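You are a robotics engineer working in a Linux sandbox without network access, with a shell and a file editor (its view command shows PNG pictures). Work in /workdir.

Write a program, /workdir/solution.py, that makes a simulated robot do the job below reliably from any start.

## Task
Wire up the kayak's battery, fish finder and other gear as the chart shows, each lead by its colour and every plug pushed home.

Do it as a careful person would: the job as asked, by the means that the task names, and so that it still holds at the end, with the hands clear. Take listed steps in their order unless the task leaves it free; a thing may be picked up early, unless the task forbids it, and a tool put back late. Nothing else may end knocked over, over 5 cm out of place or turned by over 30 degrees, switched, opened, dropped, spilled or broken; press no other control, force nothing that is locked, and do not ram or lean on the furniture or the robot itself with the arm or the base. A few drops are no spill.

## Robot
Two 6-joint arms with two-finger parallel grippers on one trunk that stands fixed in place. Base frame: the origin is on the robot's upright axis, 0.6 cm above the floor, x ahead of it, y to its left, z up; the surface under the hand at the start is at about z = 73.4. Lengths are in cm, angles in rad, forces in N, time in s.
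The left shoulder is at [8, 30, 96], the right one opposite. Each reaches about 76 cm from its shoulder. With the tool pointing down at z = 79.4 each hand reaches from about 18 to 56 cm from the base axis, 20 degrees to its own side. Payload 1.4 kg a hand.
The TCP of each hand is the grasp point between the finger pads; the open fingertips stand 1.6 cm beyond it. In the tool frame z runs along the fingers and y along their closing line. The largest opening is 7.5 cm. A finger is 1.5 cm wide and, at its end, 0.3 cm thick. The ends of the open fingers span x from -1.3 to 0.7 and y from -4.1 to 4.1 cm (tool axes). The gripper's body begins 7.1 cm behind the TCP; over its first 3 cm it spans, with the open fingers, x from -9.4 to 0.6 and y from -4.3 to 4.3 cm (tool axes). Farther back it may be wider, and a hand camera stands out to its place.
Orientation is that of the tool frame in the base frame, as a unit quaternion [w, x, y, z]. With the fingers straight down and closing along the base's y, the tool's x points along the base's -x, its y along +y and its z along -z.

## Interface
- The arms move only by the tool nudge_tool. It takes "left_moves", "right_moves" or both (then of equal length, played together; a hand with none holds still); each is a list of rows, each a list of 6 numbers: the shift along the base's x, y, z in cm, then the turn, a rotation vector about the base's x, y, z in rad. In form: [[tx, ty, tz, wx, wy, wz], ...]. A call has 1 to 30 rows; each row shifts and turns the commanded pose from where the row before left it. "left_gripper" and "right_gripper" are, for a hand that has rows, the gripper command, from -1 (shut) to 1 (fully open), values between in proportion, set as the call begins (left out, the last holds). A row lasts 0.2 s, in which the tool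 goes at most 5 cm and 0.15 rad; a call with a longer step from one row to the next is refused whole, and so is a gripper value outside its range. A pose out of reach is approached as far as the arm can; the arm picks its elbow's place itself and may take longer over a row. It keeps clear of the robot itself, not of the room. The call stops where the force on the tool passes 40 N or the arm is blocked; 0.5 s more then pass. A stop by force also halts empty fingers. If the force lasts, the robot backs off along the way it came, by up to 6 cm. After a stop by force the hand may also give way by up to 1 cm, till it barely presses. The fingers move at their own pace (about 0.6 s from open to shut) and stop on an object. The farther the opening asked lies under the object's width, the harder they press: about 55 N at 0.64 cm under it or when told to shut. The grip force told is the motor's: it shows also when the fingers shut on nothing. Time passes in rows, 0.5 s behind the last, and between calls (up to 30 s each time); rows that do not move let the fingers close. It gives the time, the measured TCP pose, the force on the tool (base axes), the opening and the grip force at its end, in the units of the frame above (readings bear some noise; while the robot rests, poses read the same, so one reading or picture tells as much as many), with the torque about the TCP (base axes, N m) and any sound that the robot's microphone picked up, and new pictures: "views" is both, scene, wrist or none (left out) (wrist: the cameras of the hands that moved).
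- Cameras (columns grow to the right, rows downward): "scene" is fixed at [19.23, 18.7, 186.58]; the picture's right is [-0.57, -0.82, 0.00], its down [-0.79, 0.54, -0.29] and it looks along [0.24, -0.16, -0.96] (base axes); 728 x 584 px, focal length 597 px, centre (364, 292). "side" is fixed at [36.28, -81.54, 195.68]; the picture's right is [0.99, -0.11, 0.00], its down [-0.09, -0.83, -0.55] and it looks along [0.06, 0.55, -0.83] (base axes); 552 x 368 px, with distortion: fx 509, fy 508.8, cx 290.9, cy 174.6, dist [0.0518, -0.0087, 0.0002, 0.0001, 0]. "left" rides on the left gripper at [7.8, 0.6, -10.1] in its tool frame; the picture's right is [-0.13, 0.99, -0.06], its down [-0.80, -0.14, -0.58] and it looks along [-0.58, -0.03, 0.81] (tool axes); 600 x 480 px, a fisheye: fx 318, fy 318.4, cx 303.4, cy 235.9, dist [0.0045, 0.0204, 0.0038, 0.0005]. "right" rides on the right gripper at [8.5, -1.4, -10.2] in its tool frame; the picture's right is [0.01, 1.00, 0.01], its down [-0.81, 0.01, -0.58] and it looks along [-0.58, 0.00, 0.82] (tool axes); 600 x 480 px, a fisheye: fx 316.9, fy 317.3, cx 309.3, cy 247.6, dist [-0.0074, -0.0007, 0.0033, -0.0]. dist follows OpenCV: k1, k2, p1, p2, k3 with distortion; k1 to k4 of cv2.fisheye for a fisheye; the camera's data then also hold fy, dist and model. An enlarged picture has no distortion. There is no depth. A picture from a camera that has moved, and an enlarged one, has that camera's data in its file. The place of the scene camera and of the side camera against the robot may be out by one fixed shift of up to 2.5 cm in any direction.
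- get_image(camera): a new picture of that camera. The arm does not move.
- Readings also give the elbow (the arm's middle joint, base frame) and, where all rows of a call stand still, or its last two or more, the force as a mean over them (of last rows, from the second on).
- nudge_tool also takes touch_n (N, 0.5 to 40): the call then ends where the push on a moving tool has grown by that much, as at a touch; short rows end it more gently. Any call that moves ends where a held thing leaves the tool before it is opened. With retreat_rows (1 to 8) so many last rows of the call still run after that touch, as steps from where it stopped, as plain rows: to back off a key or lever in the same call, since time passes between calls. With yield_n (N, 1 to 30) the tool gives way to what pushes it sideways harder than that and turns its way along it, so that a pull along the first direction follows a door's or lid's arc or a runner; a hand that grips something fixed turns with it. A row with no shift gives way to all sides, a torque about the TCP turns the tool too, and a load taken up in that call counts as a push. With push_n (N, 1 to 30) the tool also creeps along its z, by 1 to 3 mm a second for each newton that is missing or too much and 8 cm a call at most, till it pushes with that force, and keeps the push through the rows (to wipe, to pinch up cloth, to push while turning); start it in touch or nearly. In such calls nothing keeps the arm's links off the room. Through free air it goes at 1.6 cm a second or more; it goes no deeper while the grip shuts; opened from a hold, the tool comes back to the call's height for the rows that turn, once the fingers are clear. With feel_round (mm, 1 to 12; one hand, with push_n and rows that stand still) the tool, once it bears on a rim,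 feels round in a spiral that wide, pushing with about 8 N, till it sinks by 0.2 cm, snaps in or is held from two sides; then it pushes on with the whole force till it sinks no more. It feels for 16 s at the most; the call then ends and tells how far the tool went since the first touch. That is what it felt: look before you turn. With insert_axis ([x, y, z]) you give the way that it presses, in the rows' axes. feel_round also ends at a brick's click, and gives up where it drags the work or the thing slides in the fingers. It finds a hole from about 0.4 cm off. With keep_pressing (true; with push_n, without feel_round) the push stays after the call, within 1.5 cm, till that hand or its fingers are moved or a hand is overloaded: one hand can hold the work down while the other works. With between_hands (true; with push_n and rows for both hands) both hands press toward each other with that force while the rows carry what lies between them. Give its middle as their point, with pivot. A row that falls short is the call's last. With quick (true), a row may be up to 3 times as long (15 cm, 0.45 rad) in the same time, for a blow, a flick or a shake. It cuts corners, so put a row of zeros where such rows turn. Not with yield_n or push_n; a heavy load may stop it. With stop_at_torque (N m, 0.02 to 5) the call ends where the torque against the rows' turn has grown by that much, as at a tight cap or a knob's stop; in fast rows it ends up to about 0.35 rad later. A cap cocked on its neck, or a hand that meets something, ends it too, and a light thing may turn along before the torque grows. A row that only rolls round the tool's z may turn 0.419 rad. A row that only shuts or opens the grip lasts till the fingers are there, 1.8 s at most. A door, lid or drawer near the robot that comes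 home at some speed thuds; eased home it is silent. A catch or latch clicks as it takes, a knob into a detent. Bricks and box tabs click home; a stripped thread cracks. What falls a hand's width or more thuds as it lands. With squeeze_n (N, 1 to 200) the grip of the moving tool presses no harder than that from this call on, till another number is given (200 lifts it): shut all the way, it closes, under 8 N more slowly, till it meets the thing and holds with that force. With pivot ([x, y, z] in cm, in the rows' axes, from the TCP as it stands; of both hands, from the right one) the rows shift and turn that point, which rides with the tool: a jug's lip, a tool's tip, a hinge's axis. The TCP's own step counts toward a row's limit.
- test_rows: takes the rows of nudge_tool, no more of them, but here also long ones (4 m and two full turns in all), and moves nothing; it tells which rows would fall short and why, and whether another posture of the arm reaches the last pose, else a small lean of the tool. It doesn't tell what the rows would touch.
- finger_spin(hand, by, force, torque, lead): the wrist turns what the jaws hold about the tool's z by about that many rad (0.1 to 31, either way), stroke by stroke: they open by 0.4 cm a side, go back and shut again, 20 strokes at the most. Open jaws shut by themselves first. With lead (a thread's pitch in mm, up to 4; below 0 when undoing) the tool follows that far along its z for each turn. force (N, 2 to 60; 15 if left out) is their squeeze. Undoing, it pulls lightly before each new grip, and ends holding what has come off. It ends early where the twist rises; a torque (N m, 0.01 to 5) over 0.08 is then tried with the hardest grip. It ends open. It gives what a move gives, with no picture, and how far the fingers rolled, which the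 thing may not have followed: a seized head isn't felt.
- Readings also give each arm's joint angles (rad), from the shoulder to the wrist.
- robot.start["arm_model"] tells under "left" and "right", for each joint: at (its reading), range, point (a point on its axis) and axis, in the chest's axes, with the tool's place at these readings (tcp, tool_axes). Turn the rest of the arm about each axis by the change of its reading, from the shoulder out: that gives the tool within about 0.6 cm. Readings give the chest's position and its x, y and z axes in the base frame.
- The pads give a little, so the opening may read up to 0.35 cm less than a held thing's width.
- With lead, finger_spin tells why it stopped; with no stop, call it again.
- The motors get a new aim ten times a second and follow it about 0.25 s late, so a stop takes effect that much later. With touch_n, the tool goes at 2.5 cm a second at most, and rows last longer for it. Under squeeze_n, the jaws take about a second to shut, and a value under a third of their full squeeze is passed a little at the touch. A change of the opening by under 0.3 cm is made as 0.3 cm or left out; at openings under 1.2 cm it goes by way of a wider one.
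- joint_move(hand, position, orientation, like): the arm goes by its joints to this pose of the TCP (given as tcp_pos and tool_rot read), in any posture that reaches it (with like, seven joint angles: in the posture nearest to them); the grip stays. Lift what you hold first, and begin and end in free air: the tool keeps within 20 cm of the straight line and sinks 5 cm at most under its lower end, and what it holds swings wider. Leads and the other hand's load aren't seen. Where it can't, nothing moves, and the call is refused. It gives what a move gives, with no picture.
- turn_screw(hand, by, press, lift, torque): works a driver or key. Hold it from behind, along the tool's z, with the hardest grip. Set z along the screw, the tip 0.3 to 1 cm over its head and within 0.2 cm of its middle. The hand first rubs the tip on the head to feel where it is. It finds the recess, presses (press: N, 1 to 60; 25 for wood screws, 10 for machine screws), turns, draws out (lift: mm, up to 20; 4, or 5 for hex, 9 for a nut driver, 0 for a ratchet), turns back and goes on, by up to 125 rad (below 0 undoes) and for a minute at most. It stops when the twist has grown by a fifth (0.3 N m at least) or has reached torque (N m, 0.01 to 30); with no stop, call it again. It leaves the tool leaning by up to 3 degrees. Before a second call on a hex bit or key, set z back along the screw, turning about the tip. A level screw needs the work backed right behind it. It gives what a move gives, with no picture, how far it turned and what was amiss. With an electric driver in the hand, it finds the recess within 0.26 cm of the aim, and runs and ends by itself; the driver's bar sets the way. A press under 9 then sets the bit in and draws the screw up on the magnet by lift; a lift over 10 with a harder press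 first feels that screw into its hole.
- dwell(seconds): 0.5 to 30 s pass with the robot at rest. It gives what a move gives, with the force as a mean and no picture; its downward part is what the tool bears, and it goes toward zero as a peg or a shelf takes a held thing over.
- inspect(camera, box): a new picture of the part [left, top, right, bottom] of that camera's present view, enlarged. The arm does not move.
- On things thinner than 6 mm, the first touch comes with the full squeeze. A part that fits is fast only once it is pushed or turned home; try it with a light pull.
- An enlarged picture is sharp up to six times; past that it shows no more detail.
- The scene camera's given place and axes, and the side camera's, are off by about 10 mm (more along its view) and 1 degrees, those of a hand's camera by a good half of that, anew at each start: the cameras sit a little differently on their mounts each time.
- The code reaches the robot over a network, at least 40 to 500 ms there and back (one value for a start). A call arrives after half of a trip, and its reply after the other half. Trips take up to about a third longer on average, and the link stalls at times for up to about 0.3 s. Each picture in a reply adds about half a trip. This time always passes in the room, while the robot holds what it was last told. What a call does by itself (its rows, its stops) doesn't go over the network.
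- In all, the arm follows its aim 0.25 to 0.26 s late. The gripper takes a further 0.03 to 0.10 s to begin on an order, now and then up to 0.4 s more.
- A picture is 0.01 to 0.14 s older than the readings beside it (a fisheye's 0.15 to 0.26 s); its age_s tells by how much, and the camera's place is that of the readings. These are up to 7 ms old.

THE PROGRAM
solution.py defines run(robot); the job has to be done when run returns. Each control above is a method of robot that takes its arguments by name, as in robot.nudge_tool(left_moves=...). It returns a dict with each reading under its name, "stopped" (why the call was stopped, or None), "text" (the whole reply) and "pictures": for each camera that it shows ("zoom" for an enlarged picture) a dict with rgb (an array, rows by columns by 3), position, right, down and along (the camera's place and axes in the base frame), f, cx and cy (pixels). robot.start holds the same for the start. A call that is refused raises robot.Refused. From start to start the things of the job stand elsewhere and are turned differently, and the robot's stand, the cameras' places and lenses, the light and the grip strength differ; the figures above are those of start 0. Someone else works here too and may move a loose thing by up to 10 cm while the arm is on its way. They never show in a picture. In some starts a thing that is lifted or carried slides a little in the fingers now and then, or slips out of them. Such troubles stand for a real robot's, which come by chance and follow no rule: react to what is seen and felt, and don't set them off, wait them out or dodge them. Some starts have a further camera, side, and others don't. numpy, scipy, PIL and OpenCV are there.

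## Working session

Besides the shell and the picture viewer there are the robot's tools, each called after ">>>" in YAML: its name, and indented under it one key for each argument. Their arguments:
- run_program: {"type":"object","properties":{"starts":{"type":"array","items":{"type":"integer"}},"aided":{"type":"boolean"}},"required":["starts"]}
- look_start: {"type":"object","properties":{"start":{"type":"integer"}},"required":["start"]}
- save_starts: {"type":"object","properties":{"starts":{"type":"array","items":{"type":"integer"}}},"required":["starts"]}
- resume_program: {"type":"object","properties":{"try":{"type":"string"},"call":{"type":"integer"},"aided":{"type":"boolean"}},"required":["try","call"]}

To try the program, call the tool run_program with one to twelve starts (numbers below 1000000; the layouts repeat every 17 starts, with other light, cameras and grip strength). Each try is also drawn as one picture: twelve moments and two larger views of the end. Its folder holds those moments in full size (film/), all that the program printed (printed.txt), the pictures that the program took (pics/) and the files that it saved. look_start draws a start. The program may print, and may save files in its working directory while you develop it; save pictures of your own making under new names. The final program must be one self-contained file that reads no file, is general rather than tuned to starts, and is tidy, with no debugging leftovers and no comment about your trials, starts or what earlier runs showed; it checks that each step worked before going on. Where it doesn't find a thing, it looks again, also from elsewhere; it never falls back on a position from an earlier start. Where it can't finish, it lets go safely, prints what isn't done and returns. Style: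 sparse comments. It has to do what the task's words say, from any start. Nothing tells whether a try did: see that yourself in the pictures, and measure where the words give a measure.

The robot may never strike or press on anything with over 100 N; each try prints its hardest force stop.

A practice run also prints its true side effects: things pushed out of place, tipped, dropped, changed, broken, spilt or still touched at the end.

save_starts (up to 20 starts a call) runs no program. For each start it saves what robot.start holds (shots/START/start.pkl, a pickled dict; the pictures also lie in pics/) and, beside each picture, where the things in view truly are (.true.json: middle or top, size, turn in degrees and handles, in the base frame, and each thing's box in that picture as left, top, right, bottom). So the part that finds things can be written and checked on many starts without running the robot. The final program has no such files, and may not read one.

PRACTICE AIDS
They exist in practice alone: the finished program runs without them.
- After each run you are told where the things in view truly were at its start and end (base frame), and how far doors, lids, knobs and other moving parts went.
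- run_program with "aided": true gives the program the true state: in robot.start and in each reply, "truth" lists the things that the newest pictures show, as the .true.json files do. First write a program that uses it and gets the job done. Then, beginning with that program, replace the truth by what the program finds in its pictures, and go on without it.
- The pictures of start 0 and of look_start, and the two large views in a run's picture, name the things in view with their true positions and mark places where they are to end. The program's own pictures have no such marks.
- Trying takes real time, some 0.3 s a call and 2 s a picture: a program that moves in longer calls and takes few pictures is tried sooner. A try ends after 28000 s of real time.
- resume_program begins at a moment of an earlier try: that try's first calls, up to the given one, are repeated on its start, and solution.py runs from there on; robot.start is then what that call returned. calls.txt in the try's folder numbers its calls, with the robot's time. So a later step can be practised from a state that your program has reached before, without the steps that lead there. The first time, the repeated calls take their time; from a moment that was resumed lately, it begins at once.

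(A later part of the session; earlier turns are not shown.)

```bash
cd /workdir && cp -r src src_028 && python3 lg.py '028*' -b | head -80; wc -l src/p*.py
```

```text
== 028_start59
27  # 28 head pan, tilt: [-0.007, 1.051] [(([ 0. , -0.4, -0.2]), 7.5)]  # 29 head pan, tilt: [-0.007, 1.051] [(([-1. , -0.4, -2. ]), 7.5), (([-0.2, -0.2, -1.1]), 7.5)] SH g(46,-5)y101 by ll15r20rev >(41,-4) t-6  # 32 head pan, tilt: [-0.007, 1.051] [(([-0.7, 0.8, -0.7]), 7.5)]  # 33 head pan, tilt: [-0.007, 1.051] [(([-2.7, 3.2, 0.2]), 2.31)]  # 35 head pan, tilt: [-0.007, 1.051] [(([-0.9, 1.1, 0.9]), 2.31)]  # 37 head pan, tilt: [-0.007, 1.051] [(([-2.5, 2.7, -0.1]), 2.31)]  # 38 head pan, tilt: [-0.007, 1.051] [(([ 0. , -1.5, 0. ]), 2.31)]  # 39 head pan, tilt: [-0.007, 1.051] [(([ 0.4, -1. , 0.8]), 2.31)]  # 40 head pan, tilt: [-0.007, 1.051] [(([-1.1, 1.3, 0.4]), 2.31)]  # 41 head pan, tilt: [-0.007, 1.051] [(([-1.6, 1.5, 0.8]), 1.36)]  # 42 head pan, tilt: [-0.007, 1.051] [(([-0.8, 1. , -1.3]), 1.36)] l15 r20 rev  # 43 head pan, tilt: [-0.007, 1.051] [(([ 1.8, -1.5, 0.1]), 1.34)]  # 44 head pan, tilt: [-0.007, 1.051] [(([ 0.7, -0.6, -0.2]), 1.34)]  # 45 head pan, tilt: [-0.007, 1.051] [(([0.1, 0.1, 0. ]), 2.35)]  # 46 head pan, tilt: [-0.007, 1.051] [(([-1.3, 0.2, 0.7]), 2.35)]
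46  # 47 head pan, tilt: [-0.007, 1.051] [(([ 0.1, -0.1, 1.1]), 2.35)]  # 48 head pan, tilt: [-0.007, 1.051] [(([ 0.7, -0.3, 0.8]), 2.35), (([-0.5, -2.2, -1.1]), 7.5)]  # 51 head pan, tilt: [-0.007, 1.051] [(([-1.1, -1.2, -0.6]), 2.35)]  # 52 head pan, tilt: [-0.007, 1.051] [(([-0.1, 0.8, 0.5]), 2.25)]  # 54 head pan, tilt: [-0.007, 1.051] [(([0.8, 0.3, 0.6]), 2.25)]  # 56 head pan, tilt: [-0.007, 1.051] [(([-0.8, 0.3, 0.8]), 2.25)]  # 57 head pan, tilt: [-0.007, 1.051] [(([-2.4, 0.3, -0.2]), 2.25)]  # 58 head pan, tilt: [-0.007, 1.051] [(([ 1.1, -0.1, 0.3]), 2.25)]  # 59 head pan, tilt: [-0.007, 1.051] [(([-0.9, 0.2, 1.2]), 2.25)]  # 60 head pan, tilt: [-0.007, 1.051] [(([-0.5, -0.3, 0.1]), 1.39)]  # 61 head pan, tilt: [-0.007, 1.051] [(([ 0.4, -0.2, -2. ]), 1.39)] l48 r-12  # 62 head pan, tilt: [-0.007, 1.051] [(([-0.9, -0.6, 0.3]), 1.39)] ring [ 0.07 -0.01] 0.8 # 65 head pan, tilt: [-0.007, 1.051] [(([-0.1, -0.3, 1.2]), 1.37)] bat.SOL h0.13 r48 HOME 22N d0.79 g0.70  # 77 head pan, tilt: [-0.007, 1.051] [(([-0.5, 0. , 0.1]), 1.29)]  # 78 head pan, tilt: [-0.007, 1.051] [(([ 1. , 1.4, -1.8]), 2.3)]  # 79 head pan, tilt: [-0.007, 1.051] [(([1.1, 0.7, 0.1]), 2.3)]
79  # 80 head pan, tilt: [-0.007, 1.051] [(([-0.7, 0.3, -1.4]), 2.3)]  # 81 head pan, tilt: [-0.007, 1.051] [(([ 0.8, -0.7, 1.4]), 2.35), (([-1.2, 0.1, -0.6]), 2.3)]  # 84 head pan, tilt: [-0.007, 1.051] [(([-1.1, 0.2, -0.5]), 2.3)]  # 86 head pan, tilt: [-0.007, 1.051] [(([ 0.2, -0.5, 0.3]), 2.3)]  # 88 head pan, tilt: [-0.007, 1.051] [(([-0.4, 0.7, 0.9]), 2.3)]  # 89 head pan, tilt: [-0.007, 1.051] [(([ 0.3, -0.2, -0.4]), 2.3)]  # 90 head pan, tilt: [-0.007, 1.051] [(([-0.6, -0.7, 0.3]), 2.3)]  # 91 head pan, tilt: [-0.007, 1.051] [(([ 0.1, -0.7, 2.3]), 1.36)]  # 92 head pan, tilt: [-0.007, 1.051] [(([-1. , 0.7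, -0.7]), 1.36)] l42 r-12  # 93 head pan, tilt: [-0.007, 1.051] [(([-0.2, -0.1, 0.9]), 1.34)] ring [0.02 0.01] 0.9 # 95 head pan, tilt: [-0.007, 1.051] [(([-0.6, -0.2, 0.4]), 1.34)] sol.SOL h-0.01 r42 HOME 19N d0.45 g0.50  # 106 head pan, tilt: [-0.007, 1.051] [(([-2.2, -0.2, 0.5]), 1.36)]  # 107 head pan, tilt: [-0.007, 1.051] [(([-1.3, -0.2, 1.2]), 2.37)]  # 108 head pan, tilt: [-0.007, 1.051] [(([ 2. , -0.3, -0.6]), 2.37)]
108  # 109 head pan, tilt: [-0.007, 1.051] [(([-1. , 0.5, -0.7]), 2.35), (([ 0.3, -0.4, -0.8]), 2.37)]  # 112 head pan, tilt: [-0.007, 1.051] [(([-0.4, 1.9, 0.4]), 2.37)]  # 114 head pan, tilt: [-0.007, 1.051] [(([-0.3, 0. , -0.2]), 2.37)]  # 116 head pan, tilt: [-0.007, 1.051] [(([ 0. , -1. , 1.3]), 2.37)]  # 117 head pan, tilt: [-0.007, 1.051] [(([-0.5, -0.3, 0.4]), 2.37)]  # 118 head pan, tilt: [-0.007, 1.051] [(([-0.4, 0.3, 1.4]), 2.37)]  # 119 head pan, tilt: [-0.007, 1.051] [(([-0.1, 0. , -0.1]), 1.3)]  # 120 head pan, tilt: [-0.007, 1.051] [(([-0.7, 0.1, -0.8]), 1.3)] l45  # 121 head pan, tilt: [-0.007, 1.051] [(([-2.4, 0.8, 0.2]), 1.29)] ring [0.04 0.11] 1.0 # 123 head pan, tilt: [-0.007, 1.051] [(([-0.7, 1.3, -0.3]), 1.29)] liv.PUM h-0.01 r45 HOME 22N d0.54 g0.66  # 135 head pan, tilt: [-0.007, 1.051] [(([-3.4, 1.1, 1.7]), 1.29)]  # 136 head pan, tilt: [-0.007, 1.051] [(([0.2, 0.7, 0.1]), 2.3)]  # 137 head pan, tilt: [-0.007, 1.051] [(([ 0.9, -0.1, -1.2]), 2.3)]
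137  # 138 head pan, tilt: [-0.007, 1.051] [(([-1., 1., -1.]), 2.35), (([ 0. , -0.5, 0. ]), 2.3)]  # 141 head pan, tilt: [-0.007, 1.051] [(([-1. , -0.7, -1.2]), 2.35)]  # 142 head pan, tilt: [-0.007, 1.051] [(([ 0.4, 0.1, -0.3]), 2.3)]  # 144 head pan, tilt: [-0.007, 1.051] [(([ 1.1, 2.4, -0.2]), 2.3)]  # 146 head pan, tilt: [-0.007, 1.051] [(([0. , 1.2, 0.9]), 2.3)]  # 147 head pan, tilt: [-0.007, 1.051] [(([-0.2, -0.2, 1.5]), 2.3)]  # 148 head pan, tilt: [-0.007, 1.051] [(([-0.4, 0.2, 1.1]), 2.3)]  # 149 head pan, tilt: [-0.007, 1.051] [(([0.7, 0. , 0.7]), 1.32)]  # 150 head pan, tilt: [-0.007, 1.051] [(([ 0.1, -0.2, -0.5]), 1.32)] l45  # 151 head pan, tilt: [-0.007, 1.051] [(([-1.3, -0.9, 0.3]), 1.3)] ring [ 0.01 -0.03] 0.6 # 154 head pan, tilt: [-0.007, 1.051] [(([-1.9, -0.8, 0.7]), 1.3)] bat.PUM h-0.07 r45 HOME 19N d0.54 g0.62  # 165 head pan, tilt: [-0.007, 1.051] [(([-1.7, -0.2, 0.8]), 1.29)]  # 166 head pan, tilt: [-0.007, 1.051] [(([-0.7, -0.4, 0.3]), 2.3)]  # 167 head pan, tilt: [-0.007, 1.051] [(([ 1.4, 1. , -0.5]), 2.3)]
167  # 168 head pan, tilt: [-0.007, 1.051] [(([ 0.3, 1.5, -1. ]), 2.3)]  # 169 head pan, tilt: [-0.007, 1.051] [(([1.6, 0.9, 0.4]), 2.35), (([-1.5, -0.4, -0.1]), 2.3)]  # 172 head pan, tilt: [-0.007, 1.051] [(([-0.7, -1. , -0.8]), 2.35)]  # 173 head pan, tilt: [-0.007, 1.051] [(([-0.2, -2.4, -0.2]), 2.3)] ! the white lead is not where it was seen.
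174  # 175 head pan, tilt: [-0.007, 1.051] [(([0.5, 1.7, 0.2]), 2.3)]  # 176 head pan, tilt: [-0.007, 1.051] [(([-0.4, 1.1, -0.3]), 2.35), (([ 0.2, 0.8, -1.1]), 2.3)] SH w(28,30)y71 by ll15r0 >(33,28) t-15  # 179 head pan, tilt: [-0.007, 1.051] [(([-1.4, 0.1, 1.1]), 2.35)]  # 181 head pan, tilt: [-0.007, 1.051] [(([ 1.5, 0.4, -0.6]), 2.35)]  # 183 head pan, tilt: [-0.007, 1.051] [(([-0.2, -0.4, 1. ]), 2.35)]  # 184 head pan, tilt: [-0.007, 1.051] [(([-0.7, 0.5, 0.3]), 2.35)]  # 185 head pan, tilt: [-0.007, 1.051] [(([0.8, 0.4, 1.9]), 2.35)]  # 186 head pan, tilt: [-0.007, 1.051] [(([-1. , 0.4, 2.6]), 1.29)]  # 187 head pan, tilt: [-0.007, 1.051] [(([ 0.2, 0.7, -1.5]), 1.29)] l15  # 188 head pan, tilt: [-0.007, 1.051] [(([-1.3, -0.1, 0.4]), 1.29)]  # 189 head pan, tilt: [-0.007, 1.051] [(([ 0. , -0.1, 0.5]), 1.29)]  # 190 head pan, tilt: [-0.007, 1.051] [(([-0.8, 0.1, 0. ]), 2.3)]  # 191 head pan, tilt: [-0.007, 1.051] [(([-0.5, 0.1, -1. ]), 2.3)]
191  # 192 head pan, tilt: [-0.007, 1.051] [(([ 0.7, 0.5, -1.2]), 2.3), (([-0.1, 0.1, -1.3]), 2.3)] SH w(26,-30)y-102 by rl15r0 >(32,-36) t15  # 195 head pan, tilt: [-0.007, 1.051] [(([-1.1, 0.4, 1.5]), 2.3)]  # 197 head pan, tilt: [-0.007, 1.051] [(([ 1.4, -0.5, -0.3]), 2.3)]  # 199 head pan, tilt: [-0.007, 1.051] [(([ 0.2, -0.6, 0.9]), 2.3)]  # 200 head pan, tilt: [-0.007, 1.051] [(([0.4, 0.4, 0.6]), 2.3)]  # 201 head pan, tilt: [-0.007, 1.051] [(([0.1, 0.3, 0.6]), 2.3)]  # 202 head pan, tilt: [-0.007, 1.051] [(([ 0.4, -0.1, 0.1]), 1.29)]  # 203 head pan, tilt: [-0.007, 1.051] [(([ 0.9, -0.3, -1.4]), 1.29)] l15  # 204 head pan, tilt: [-0.007, 1.051] [(([-1. , 0. , -0.1]), 1.29)]  # 205 head pan, tilt: [-0.007, 1.051] [(([-0.6, 0. , 0.9]), 1.29)]  # 206 head pan, tilt: [-0.007, 1.051] [(([ 0.3, -0.2, 0.5]), 2.3)]  # 207 head pan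, tilt: [-0.007, 1.051] [(([-0.1, 0.2, -0.5]), 2.3)]
207  # 208 head pan, tilt: [-0.007, 1.051] [(([ 0.3, -0.2, 0.6]), 2.3), (([ 1.4, -1.3, 0.1]), 2.3)]  # 211 head pan, tilt: [-0.007, 1.051] [(([-0.9, 1. , -0.3]), 2.3)]  # 213 head pan, tilt: [-0.007, 1.051] [(([-2.3, -0.5, 0.3]), 2.3)]  # 215 head pan, tilt: [-0.007, 1.051] [(([-0.3, -0.9, 1. ]), 2.3)]  # 216 head pan, tilt: [-0.007, 1.051] [(([-0.7, -0.6, 0.2]), 2.3)]  # 217 head pan, tilt: [-0.007, 1.051] [(([0. , 0.1, 1.6]), 2.3)]  # 218 head pan, tilt: [-0.007, 1.051] [(([ 0.7, -0.3, 1. ]), 1.3)]  # 219 head pan, tilt: [-0.007, 1.051] [(([ 0.1, 1. , -1.6]), 1.3)] l48  # 220 head pan, tilt: [-0.007, 1.051] [(([-1.7, 0.8, 1.2]), 1.29)] ring [-0.04 0.03] 1.0 # 222 head pan, tilt: [-0.007, 1.051] [(([-1.1, 0.6, 1.1]), 1.29)] ste.LIG h0.08 r48 MISS 22N d0.50 g0.38  # 234 head pan, tilt: [-0.007, 1.051] [(([-3.3, -0.4, 4.1]), 1.29)]  # 235 head pan, tilt: [-0.007, 1.051] [(([-0.3, 0.1, -0.6]), 2.3)]  # 236 head pan, tilt: [-0.007, 1.051] [(([ 0.5, -0.4, -0.6]), 2.3)]
236 PRESS  # 237 head pan, tilt: [-0.007, 1.051] [(([ 1. , -0.1, 1. ]), 2.3)]  # 238 head pan, tilt: [-0.007, 1.051] [(([-1.6, 0. , 0.4]), 2.3)]  # 239 head pan, tilt: [-0.007, 1.051] [(([-0.2, -0.7, 0.8]), 2.3)]  # 240 head pan, tilt: [-0.007, 1.051] [(([-1. , 0.7, 1.6]), 2.3)]  # 241 head pan, tilt: [-0.007, 1.051] [(([-0.8, -0.5, 0.6]), 1.41)] HOME 28N d0.51 g0.51  # 250 head pan, tilt: [-0.007, 1.051] [(([ 0.4, -1.3, -0.1]), 1.4)]  # 251 head pan, tilt: [-0.007, 1.051] [(([-0.2, 0.2, -0.1]), 2.3)]  # 252 head pan, tilt: [-0.007, 1.051] [(([ 1.1, -0.4, -1.6]), 2.3)]
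252  # 253 head pan, tilt: [-0.007, 1.051] [(([-1.1, 0.1, -0.9]), 2.3), (([-0.1, -1.3, -1.7]), 2.3)]  # 256 head pan, tilt: [-0.007, 1.051] [(([-1. , -0.4, -1.3]), 2.3)]  # 257 head pan, tilt: [-0.007, 1.051] [(([-1.4, -1.9, -0.9]), 2.3)]  # 259 head pan, tilt: [-0.007, 1.051] [(([ 0.7, 1.7, -1.3]), 2.3)]  # 261 head pan, tilt: [-0.007, 1.051] [(([-0.4, 1. , 0.5]), 2.3)]  # 262 head pan, tilt: [-0.007, 1.051] [(([ 0.6, -0.1, 0. ]), 2.3)]  # 263 head pan, tilt: [-0.007, 1.051] [(([-0.3, 0.1, 0.3]), 2.3)]  # 264 head pan, tilt: [-0.007, 1.051] [(([-0.3, -0.2, 1.7]), 1.29)]  # 265 head pan, tilt: [-0.007, 1.051] [(([-0.1, 0.6, -1.1]), 1.29)] l48  # 266 head pan, tilt: [-0.007, 1.051] [(([-0.5, -0.4, 0. ]), 1.29)] ring [-0.01 -0. ] 0.6 # 269 head pan, tilt: [-0.007, 1.051] [(([-0.2, -2.4, -0.2]), 1.29)] bat.LIG h0.07 r48 HOME 22N d0.73 g0.71  # 281 head pan, tilt: [-0.007, 1.051] [(([-3.9, -0.9, 2.3]), 1.29)]  # 282 head pan, tilt: [-0.007, 1.051] [(([-0.7, 0.4, 0.8]), 2.3)]  # 283 head pan, tilt: [-0.007, 1.051] [(([ 1.1, 1.4, -0.5]), 2.3)]
283  # 284 head pan, tilt: [-0.007, 1.051] [(([-1. , 0.7, -1.1]), 2.3)]  # 285 head pan, tilt: [-0.007, 1.051] [(([0.2, 0.8, 0.6]), 2.3), (([-0.7, 0.5, -0.8]), 2.3)]  # 288 head pan, tilt: [-0.007, 1.051] [(([-0.8, -0.1, -1.8]), 2.3)]  # 289 head pan, tilt: [-0.007, 1.051] [(([-1.1, 1.5, -0.5]), 2.3)]  # 291 head pan, tilt: [-0.007, 1.051] [(([ 0.8, -0.2, -0.8]), 2.3)]  # 293 head pan, tilt: [-0.007, 1.051] [(([ 0.5, -0.2, 0.8]), 2.3)]  # 294 head pan, tilt: [-0.007, 1.051] [(([-1.1, 0.6, 0.5]), 2.3)]  # 295 head pan, tilt: [-0.007, 1.051] [(([ 0.1, -0.7, 0.9]), 2.3)]  # 296 head pan, tilt: [-0.007, 1.051] [(([-0.2, -1.3, 0.4]), 1.36)]  # 297 head pan, tilt: [-0.007, 1.051] [(([ 0.7, 0. , -0.9]), 1.36)] l45 r12  # 298 head pan, tilt: [-0.007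, 1.051] [(([-0.7, 1.6, -0.6]), 1.36)] ring [ 0.08 -0.02] 1.0 # 301 head pan, tilt: [-0.007, 1.051] [(([0.7, 1.2, 0.5]), 1.36)] bat.FIN h0.08 r43 MISS 22N d0.35 g0.38  # 313 head pan, tilt: [-0.007, 1.051] [(([-2.1, 0.2, 1.1]), 1.29)]  # 314 head pan, tilt: [-0.007, 1.051] [(([-0.5, 1. , 0.1]), 2.3)]  # 315 head pan, tilt: [-0.007, 1.051] [(([ 1. , -0.1, -0.2]), 2.3)]
315 PRESS  # 316 head pan, tilt: [-0.007, 1.051] [(([ 0.1, -0.3, -0.2]), 2.3)]  # 317 head pan, tilt: [-0.007, 1.051] [(([-0.7, 0.5, 0.2]), 2.3)]  # 318 head pan, tilt: [-0.007, 1.051] [(([-0.8, 1.7, 1.9]), 2.3)]  # 319 head pan, tilt: [-0.007, 1.051] [(([-1.2, 0.1, 0.1]), 2.3)]  # 320 head pan, tilt: [-0.007, 1.051] [(([-1.7, -0.9, 1.3]), 1.3)] MISS 31N d0.31 g0.31  # 330 head pan, tilt: [-0.007, 1.051] [(([-3.5, 0. , 2.7]), 1.29)]  # 331 head pan, tilt: [-0.007, 1.051] [(([-1.7, 0.4, 0.2]), 2.3)]  # 332 head pan, tilt: [-0.007, 1.051] [(([ 0.9, -0.5, -0.6]), 2.3)]
332 PRESS  # 333 head pan, tilt: [-0.007, 1.051] [(([-0.6, 2. , -0.7]), 2.3)]  # 334 head pan, tilt: [-0.007, 1.051] [(([-0.8, -0.4, 0. ]), 2.3)]  # 335 head pan, tilt: [-0.007, 1.051] [(([-0.5, 0.6, 0.7]), 2.3)]  # 336 head pan, tilt: [-0.007, 1.051] [(([-0.4, 0.8, -0.4]), 2.3)]  # 337 head pan, tilt: [-0.007, 1.051] [(([-0.7, 0.6, 1. ]), 1.32)] HOME 28N d0.56 g0.56  # 346 head pan, tilt: [-0.007, 1.051] [(([-1.7, 0.4, 2.6]), 1.29)]  # 347 head pan, tilt: [-0.007, 1.051] [(([ 0.2, -0.6, 0.9]), 2.3)]  # 348 head pan, tilt: [-0.007, 1.051] [(([ 0.6, -0.5, -1.2]), 2.3)]
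348  # 349 head pan, tilt: [-0.007, 1.051] [(([-0.4, -0.8, -0.3]), 2.3)]  # 350 head pan, tilt: [-0.007, 1.051] [(([-0.6, -0.4, -1.4]), 2.3), (([-0.2, -1.6, -0.2]), 2.3)]  # 353 head pan, tilt: [-0.007, 1.051] [(([-1. , -1.9, -1.1]), 2.3)]  # 354 head pan, tilt: [-0.007, 1.051] [(([-2.2, -3.1, -1. ]), 2.3)]  # 356 head pan, tilt: [-0.007, 1.051] [(([ 0.1, 0.1, -0.3]), 2.3)]  # 358 head pan, tilt: [-0.007, 1.051] [(([ 0.2, -0.1, 1. ]), 2.3)]  # 359 head pan, tilt: [-0.007, 1.051] [(([-0.5, 0.5, 0.8]), 2.3)]  # 360 head pan, tilt: [-0.007, 1.051] [(([-2.9, -4.2, 3.4]), 2.3)]  # 361 head pan, tilt: [-0.007, 1.051] [(([-0.3, -2.1, 1.2]), 1.3)]  # 362 head pan, tilt: [-0.007, 1.051] [(([ 0.7, 1. , -1.8]), 1.29)] l48  # 363 head pan, tilt: [-0.007, 1.051] [(([-0.9, 0.4, -1.4]), 1.29)] ring [-0.14 -0.03] 0.5 # 365 head pan, tilt: [-0.007, 1.051] [(([-0.4, -0.3, 0.1]), 1.29)] fis.POW h0.35 r48 HOME 19N d1.19 g0.99  # 376 head pan, tilt: [-0.007, 1.051] [(([-3.3, -3.8, 0.3]), 1.29)]  # 377 head pan, tilt: [-0.007, 1.051] [(([-2.4, -2.8, 0.2]), 2.3)]  # 378 head pan, tilt: [-0.007, 1.051] [(([ 1.7, 0.2, -0.7]), 2.3)]
378  # 379 head pan, tilt: [-0.007, 1.051] [(([-0.4, -0.1, -0.4]), 2.3)]  # 380 head pan, tilt: [-0.007, 1.051] [(([-0.4, 1.1, -0.5]), 2.3), (([-1.8, -0.3, 0.4]), 2.3)]  # 383 head pan, tilt: [-0.007, 1.051] [(([-2.5, -1.1, -0.4]), 2.3)]  # 385 head pan, tilt: [-0.007, 1.051] [(([ 1.9, -0.1, -1.3]), 2.3)]  # 387 head pan, tilt: [-0.007, 1.051] [(([-1.8, 0.7, 1.5]), 2.3)]  # 388 head pan, tilt: [-0.007, 1.051] [(([0.1, 0. , 1.1]), 2.3)]  # 389 head pan, tilt: [-0.007, 1.051] [(([0.1, 0.6, 1. ]), 2.3)]  # 390 head pan, tilt: [-0.007, 1.051] [(([ 0.4, -0.2, 1.3]), 2.3)]  # 391 head pan, tilt: [-0.007, 1.051] [(([-0.6, -0.3, 2.9]), 1.3)]  # 392 head pan, tilt: [-0.007, 1.051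] [(([ 0.2, 0.1, -1.6]), 1.29)] l48  # 393 head pan, tilt: [-0.007, 1.051] [(([ 0.6, -0.2, -1. ]), 1.29)] ring [0. 0.13] 0.9 # 395 head pan, tilt: [-0.007, 1.051] [(([-1.3, -0.5, 0.6]), 1.29)] tra.SON h0.25 r44 HOME 16N d0.99 g0.60 x2  # 408 head pan, tilt: [-0.007, 1.051] [(([-1.8, 0. , 2.3]), 1.29)]  # 409 head pan, tilt: [-0.007, 1.051] [(([-1. , -0.3, -0.7]), 2.3)]  # 410 head pan, tilt: [-0.007, 1.051] [(([ 0.7, 0.1, -0.8]), 2.3)]
410  # 411 head pan, tilt: [-0.007, 1.051] [(([ 0.6, 0.9, -0.8]), 2.3), (([-0.7, -0.9, -0.2]), 2.3)]  # 414 head pan, tilt: [-0.007, 1.051] [(([-0.7, 0.4, -0.9]), 2.3)]  # 415 head pan, tilt: [-0.007, 1.051] [(([-2. , 0.6, -0.9]), 2.3)]  # 417 head pan, tilt: [-0.007, 1.051] [(([-1.1, -0.2, 0.1]), 2.3)]  # 419 head pan, tilt: [-0.007, 1.051] [(([-1.6, -0.2, 0.9]), 2.3)]  # 420 head pan, tilt: [-0.007, 1.051] [(([ 0.1, -0.1, 0.5]), 2.3)]  # 421 head pan, tilt: [-0.007, 1.051] [(([-0.9, -0.1, 1.6]), 2.3)]  # 422 head pan, tilt: [-0.007, 1.051] [(([-1. , 1.2, 2.8]), 2.3)]  # 423 head pan, tilt: [-0.007, 1.051] [(([0.3, 0.1, 0.3]), 1.4)]  # 424 head pan, tilt: [-0.007, 1.051] [(([ 0.1, 0. , -1. ]), 1.4)] l45  # 425 head pan, tilt: [-0.007, 1.051] [(([-0.8, -2.6, -1. ]), 1.4)] ring [0.49 0.77] 0.4 # 427 head pan, tilt: [-0.007, 1.051] [(([ 1.6, -6.1, -1.6]), 1.4)] ring [-0.12 -0.72] 0.4 # 429 head pan, tilt: [-0.007, 1.051] [(([-0.8, 0.8, -0.1]), 1.4)] ring [ 0.77 -0.51] 0.2 # 431 head pan, tilt: [-0.007, 1.051] [(([-0.6, -1.6, 0.8]), 1.4)] fis.SON h-0.1 r45 HOME 19N d0.73 g0.74  # 442 head pan, tilt: [-0.007, 1.051] [(([-5.5, -0.3, 2.3]), 1.4)]  # 443 head pan, tilt: [-0.007, 1.051] [(([-1.2, -0.8, 0. ]), 2.3)]  # 444 head pan, tilt: [-0.007, 1.051] [(([ 1.2, -0.3, -0.3]), 2.3)]
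444  # 445 head pan, tilt: [-0.007, 1.051] [(([-0.5, 0.4, -2.1]), 2.3), (([ 0.1, -0.3, -0.9]), 2.3)]
447  # 448 head pan, tilt: [-0.007, 1.051] [(([-0.2, 0.7, -0.2]), 2.3), (([-0.3, -1.1, 0.8]), 2.3)] All ten plugs are home. DONE 10 cpu 103.215014019 real 1189.8267180919647
== 028_start60
76 SH g(34,-26)y-84 by rl15r0rev ~(34,-20)>(36,-22) t11 ! the green lead cannot be taken there.
81 SH g(34,-26)y-83 by rl15r0rev ~(34,-18)>(36,-16) t7 ! the green lead cannot be taken there.
86 L g(34,-25)y-88 ! the fingers do not get down beside the green lead.
99 SH g(34,-26)y-81 by rl35r0rev ~(38,-2)>(40,-4) t18  # 111 force [([-2.7, -0.8, 8.9])]  # 112 force [([-2.3, -1. , 10.4])] ! the fingers do not get down beside the green lead.
169 L g(32,-27)y-108 ! the green lead is not where it was seen.
176 L g(32,-27)y-111 ! the green lead is not where it was seen.
183 R b(28,-37)y-89 l48 liv.PUM h-0.05 r49 MISS 22N d0.15 g0.31 x2
216 PRESS MISS 30N d0.15 g0.15
274 SH g(31,-28)y-115? by rl15r0rev ~(33,-24)>(32,-22) t14  # 287 force [([-2.3, -0.6, 8.7])]
325 SH w(40,6)y-37 by ll15r0 ~(35,7)>(27,9) t74  # 341 force [([ 21.8, -6.5, -20.1])]
344 BATTERY MOVED [([-3.55, 0.61, 0. ]), ([-3.25, 0.59, 0. ])]  # 351 right hand out of reach, approached as far as the arm can: row 8 (row 8: the arm would meet the robot's body; short by 0.5 cm and 0.105 rad) [( ! an arm was stopped: it fell short.
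351 SH w(30,-24)y-36 by rl15r0 ~(26,-22)>(29,-5) t146  # 359 right hand out of reach, approached as far as the arm can: row 4 (row 4: the arm would meet the robot's body; short by 0.6 cm and 0.0 rad) [(([ ! an arm was stopped: it fell short.
401 R w(28,-17)y-52  # 409 right hand out of reach, approached as far as the arm can: row 10 (row 10: the arm would meet the robot's body; short by 0.6 cm and 0.122 rad)  ! an arm was stopped: it fell short.
409 R w(28,-17)y-52  # 416 right hand out of reach, approached as far as the arm can: row 10 (row 10: the arm would meet the robot's body; short by 0.5 cm and 0.122 rad)  ! an arm was stopped: it fell short.
433 R w(28,-16)y-51  # 441 right hand out of reach, approached as far as the arm can: row 10 (row 10: the arm would meet the robot's body; short by 0.6 cm and 0.122 rad)  ! an arm was stopped: it fell short.
441 R w(28,-16)y-52  # 448 right hand out of reach, approached as far as the arm can: row 11 (row 11: the arm would meet the robot's body; short by 0.3 cm and 0.122 rad)  ! an arm was stopped: it fell short.
494 SH r(36,9)y-59 by ll15r0 ~(34,12)>(28,7) t-5 ! the red lead cannot be taken there.
569 L r(29,9)y-108 l48 bat.FIN h0.07 r48 MISS 22N d0.31 g0.31
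634 SH g(31,-28)y-112? by rl15r0rev ~(32,-22)>(32,-19) t15  # 645 force [([-2.4, -1.2, 12.7])]  # 646 force [([-2.6, -0.7, 12.9])]  # 647 force [([-0.9, -0.1, 11.4])] ! the fingers do not hold the green lead as they should.  # 648 force [([-2.5, -1.1, 16.3])]
676 L y(33,16)y-107 l45  # 691 force [([ -2.3, -17.6, -2.1])] fis.SON h0.16 r44 HOME 22N d1.00 g0.63 x2
712 R w(31,4)y-46 ! the white plug cannot be taken as it lies.
718 L g(31,-26)y-101 l48 sol.SOL h0.09 r45 MISS 22N d0.60 g0.55 x2
787 R w(31,6)y-41  # 795 right hand out of reach, approached as far as the arm can: row 14 (row 14: the arm would meet the robot's body; short by 0.2 cm and 0.07 rad) [ ! an arm was stopped: it fell short.
813 R w(31,8)y-41  # 821 right hand out of reach, approached as far as the arm can: row 1 (row 1: joint 4 at its end (1 is at the shoulder); short by 0.8 cm and 0.052 r ! an arm was stopped: it fell short.
858 SH w(32,5)y-33 by ll15r0 ~(28,10)>(28,13) t0  # 872 force [([-1.7, 1.6, 10.2])]
877 R w(32,8)y-41 r5 l45  # 892 force [([-0.5, 10.2, -1. ])] ring [-0.66 0.17] 1.0 # 894 force [([ 1. , 18.1, 0.7])] ste.LIG h-0.15 r44 push tilt0 roll0 NOT touch  # 901 force [([ 3.1, 13.8, -1.1])] ring [-0.05 -0.02] 1.0 # 903 force [([ 0.6, 17.3, 1.6])] ste.LIG h0.03 r43 push tilt0 roll0 NOT touch  # 910 force [([ 2.2, 11.6, -2.1])] ring [-0.04 0.07] 1.0 # 912 force [([ 0.9, 16.6, 1.4])] ste.LIG h0.03 r43 push tilt0 roll0 NOT touch ! the white plug does not go into stern light LIGHT.
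922 DOUBT battery LIGHT False SH w(30,7)y47 by rl15r0 >(30,4) t89 ! the fingers do not get down beside the white lead.
936 ! the white lead cannot be moved.
952 R w(29,7)y5 r-22 ! the fingers do not get down beside the white lead.
963 L w(29,7)y8 r-21  # 974 left hand out of reach, approached as far as the arm can: row 1 (row 1: the arm would meet the robot's body; short by 0.7 cm and 0.017 rad) [(( ! an arm was stopped: it fell short.
975 SH w(44,23)y71 by rl15r0 ~(33,-1)>(31,-3) t21 ! the white lead cannot be taken there.
982 SH w(28,7)y119? by rl15r0 ~(31,2)>(33,6) t-11 ! the white lead is not where it was seen.
989 R w(29,7)y5 r-20 ! the fingers do not get down beside the white lead.
1000 SH w(42,9)y110 by ll35r0 ~(36,-3)>(27,-18) t-44 ! the white lead cannot be taken there.
1007 SH w(28,8)y120? by rl15r0 ~(30,4)>(32,9) t-24 ! the white lead is not where it was seen.
1014 SH w(42,15)y110 by rl15r0 ~(34,2)>(26,-1) t-11 ! the white lead cannot be taken there.
1021 SH w(42,9)y112 by ll15r0 ~(33,-1)>(27,-12) t-38 ! the white lead is not where it was seen.
1046 L w(23,-0)y-92 r-32 l48 bat.LIG h0.09 r47 push tilt0 roll-0 NOT touch bat.LIG h-0.05 r48 push tilt0 roll0 NOT touch bat.LIG h0.35 r41 MISS 9N d-0.04 g0.00 ! the white plug does not go into battery LIGHT.
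1115 DOUBT battery LIGHT True SH w(23,1)y-80 by ll0r0rev ~(27,6)>(31,3) t9 ! the white lead is not where it was seen.
1122 DOUBT battery LIGHT True l48 bat.LIG h0.03 r46 s0.98 MISS 9N d0.05 g0.00 x3 bat.LIG h-0. r46 s0.96 MISS 9N d0.06 g0.00 bat.LIG h0.03 r45 MISS 22N d0.03 g-0.02 ! the white plug does not go into battery LIGHT.
1207 SH w(39,10)y-58 by ll0r-20rev ~(40,16)>(32,13) t-22 ! the fingers do not hold the white lead as they should.
1224 ! the white lead cannot be moved.
1227 ! the white lead cannot be moved.
1230 SH w(20,8)y175? by ll0r0rev ~(25,7)>(34,22) t-83  # 1242 force [([ 0.8, 1.8, 14.2])]  # 1243 force [([ 0.7, 2.6, 13. ])] ! the fingers do not hold the white lead as they should.  # 1244 force [([-0.4, -0.1, 12.3])]
1245 ! the white lead cannot be moved.
1249 SH w(40,11)y-64 by ll15r20 ~(41,18)>(35,13) t-13 ! the fingers do not hold the white lead as they should.
1264 ! the white lead cannot be moved.
1267 SH w(44,-26)y-13? by rl35r0 ~(39,-24)>(32,-29) t-17 ! the white lead is not where it was seen.
1272 ! the white lead cannot be moved.
1275 SH w(43,-26)y-22? by ll35r0 ~(37,-21)>(31,-26) t-15 ! the white lead cannot be taken there.
1357 SH w(10,10)y-162? by rl0r0rev ~(24,14)>(32,-0) t67 ! the fingers do not get down beside the white lead.
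1368 ! the white lead cannot be moved.
1372 ! the white lead cannot be moved.
1375 L w(36,16)y-100 ! the white plug cannot be taken as it lies.
1380 ! the white lead cannot be moved.
1383 ! the white lead cannot be moved.
1404 L w(32,10)y-102 ! the white lead is not where it was seen. Not done: the white plug is not in battery LIGHT; the white plug is not in stern light LIGHT. DONE 8 cpu 473.480301116 real 5012.327589035034
== 028_start61
58 SH g(43,-31)y-70 by rl15r0 ~(42,-28)>(40,-26) t-29 ! the green lead cannot be taken there.
  395 src/p1_core.py
  189 src/p2_rig.py
  105 src/p3_ports.py
  261 src/p4_plugs.py
  258 src/p5_board.py
  261 src/p6_plan.py
  357 src/p7_job.py
 1826 total
```

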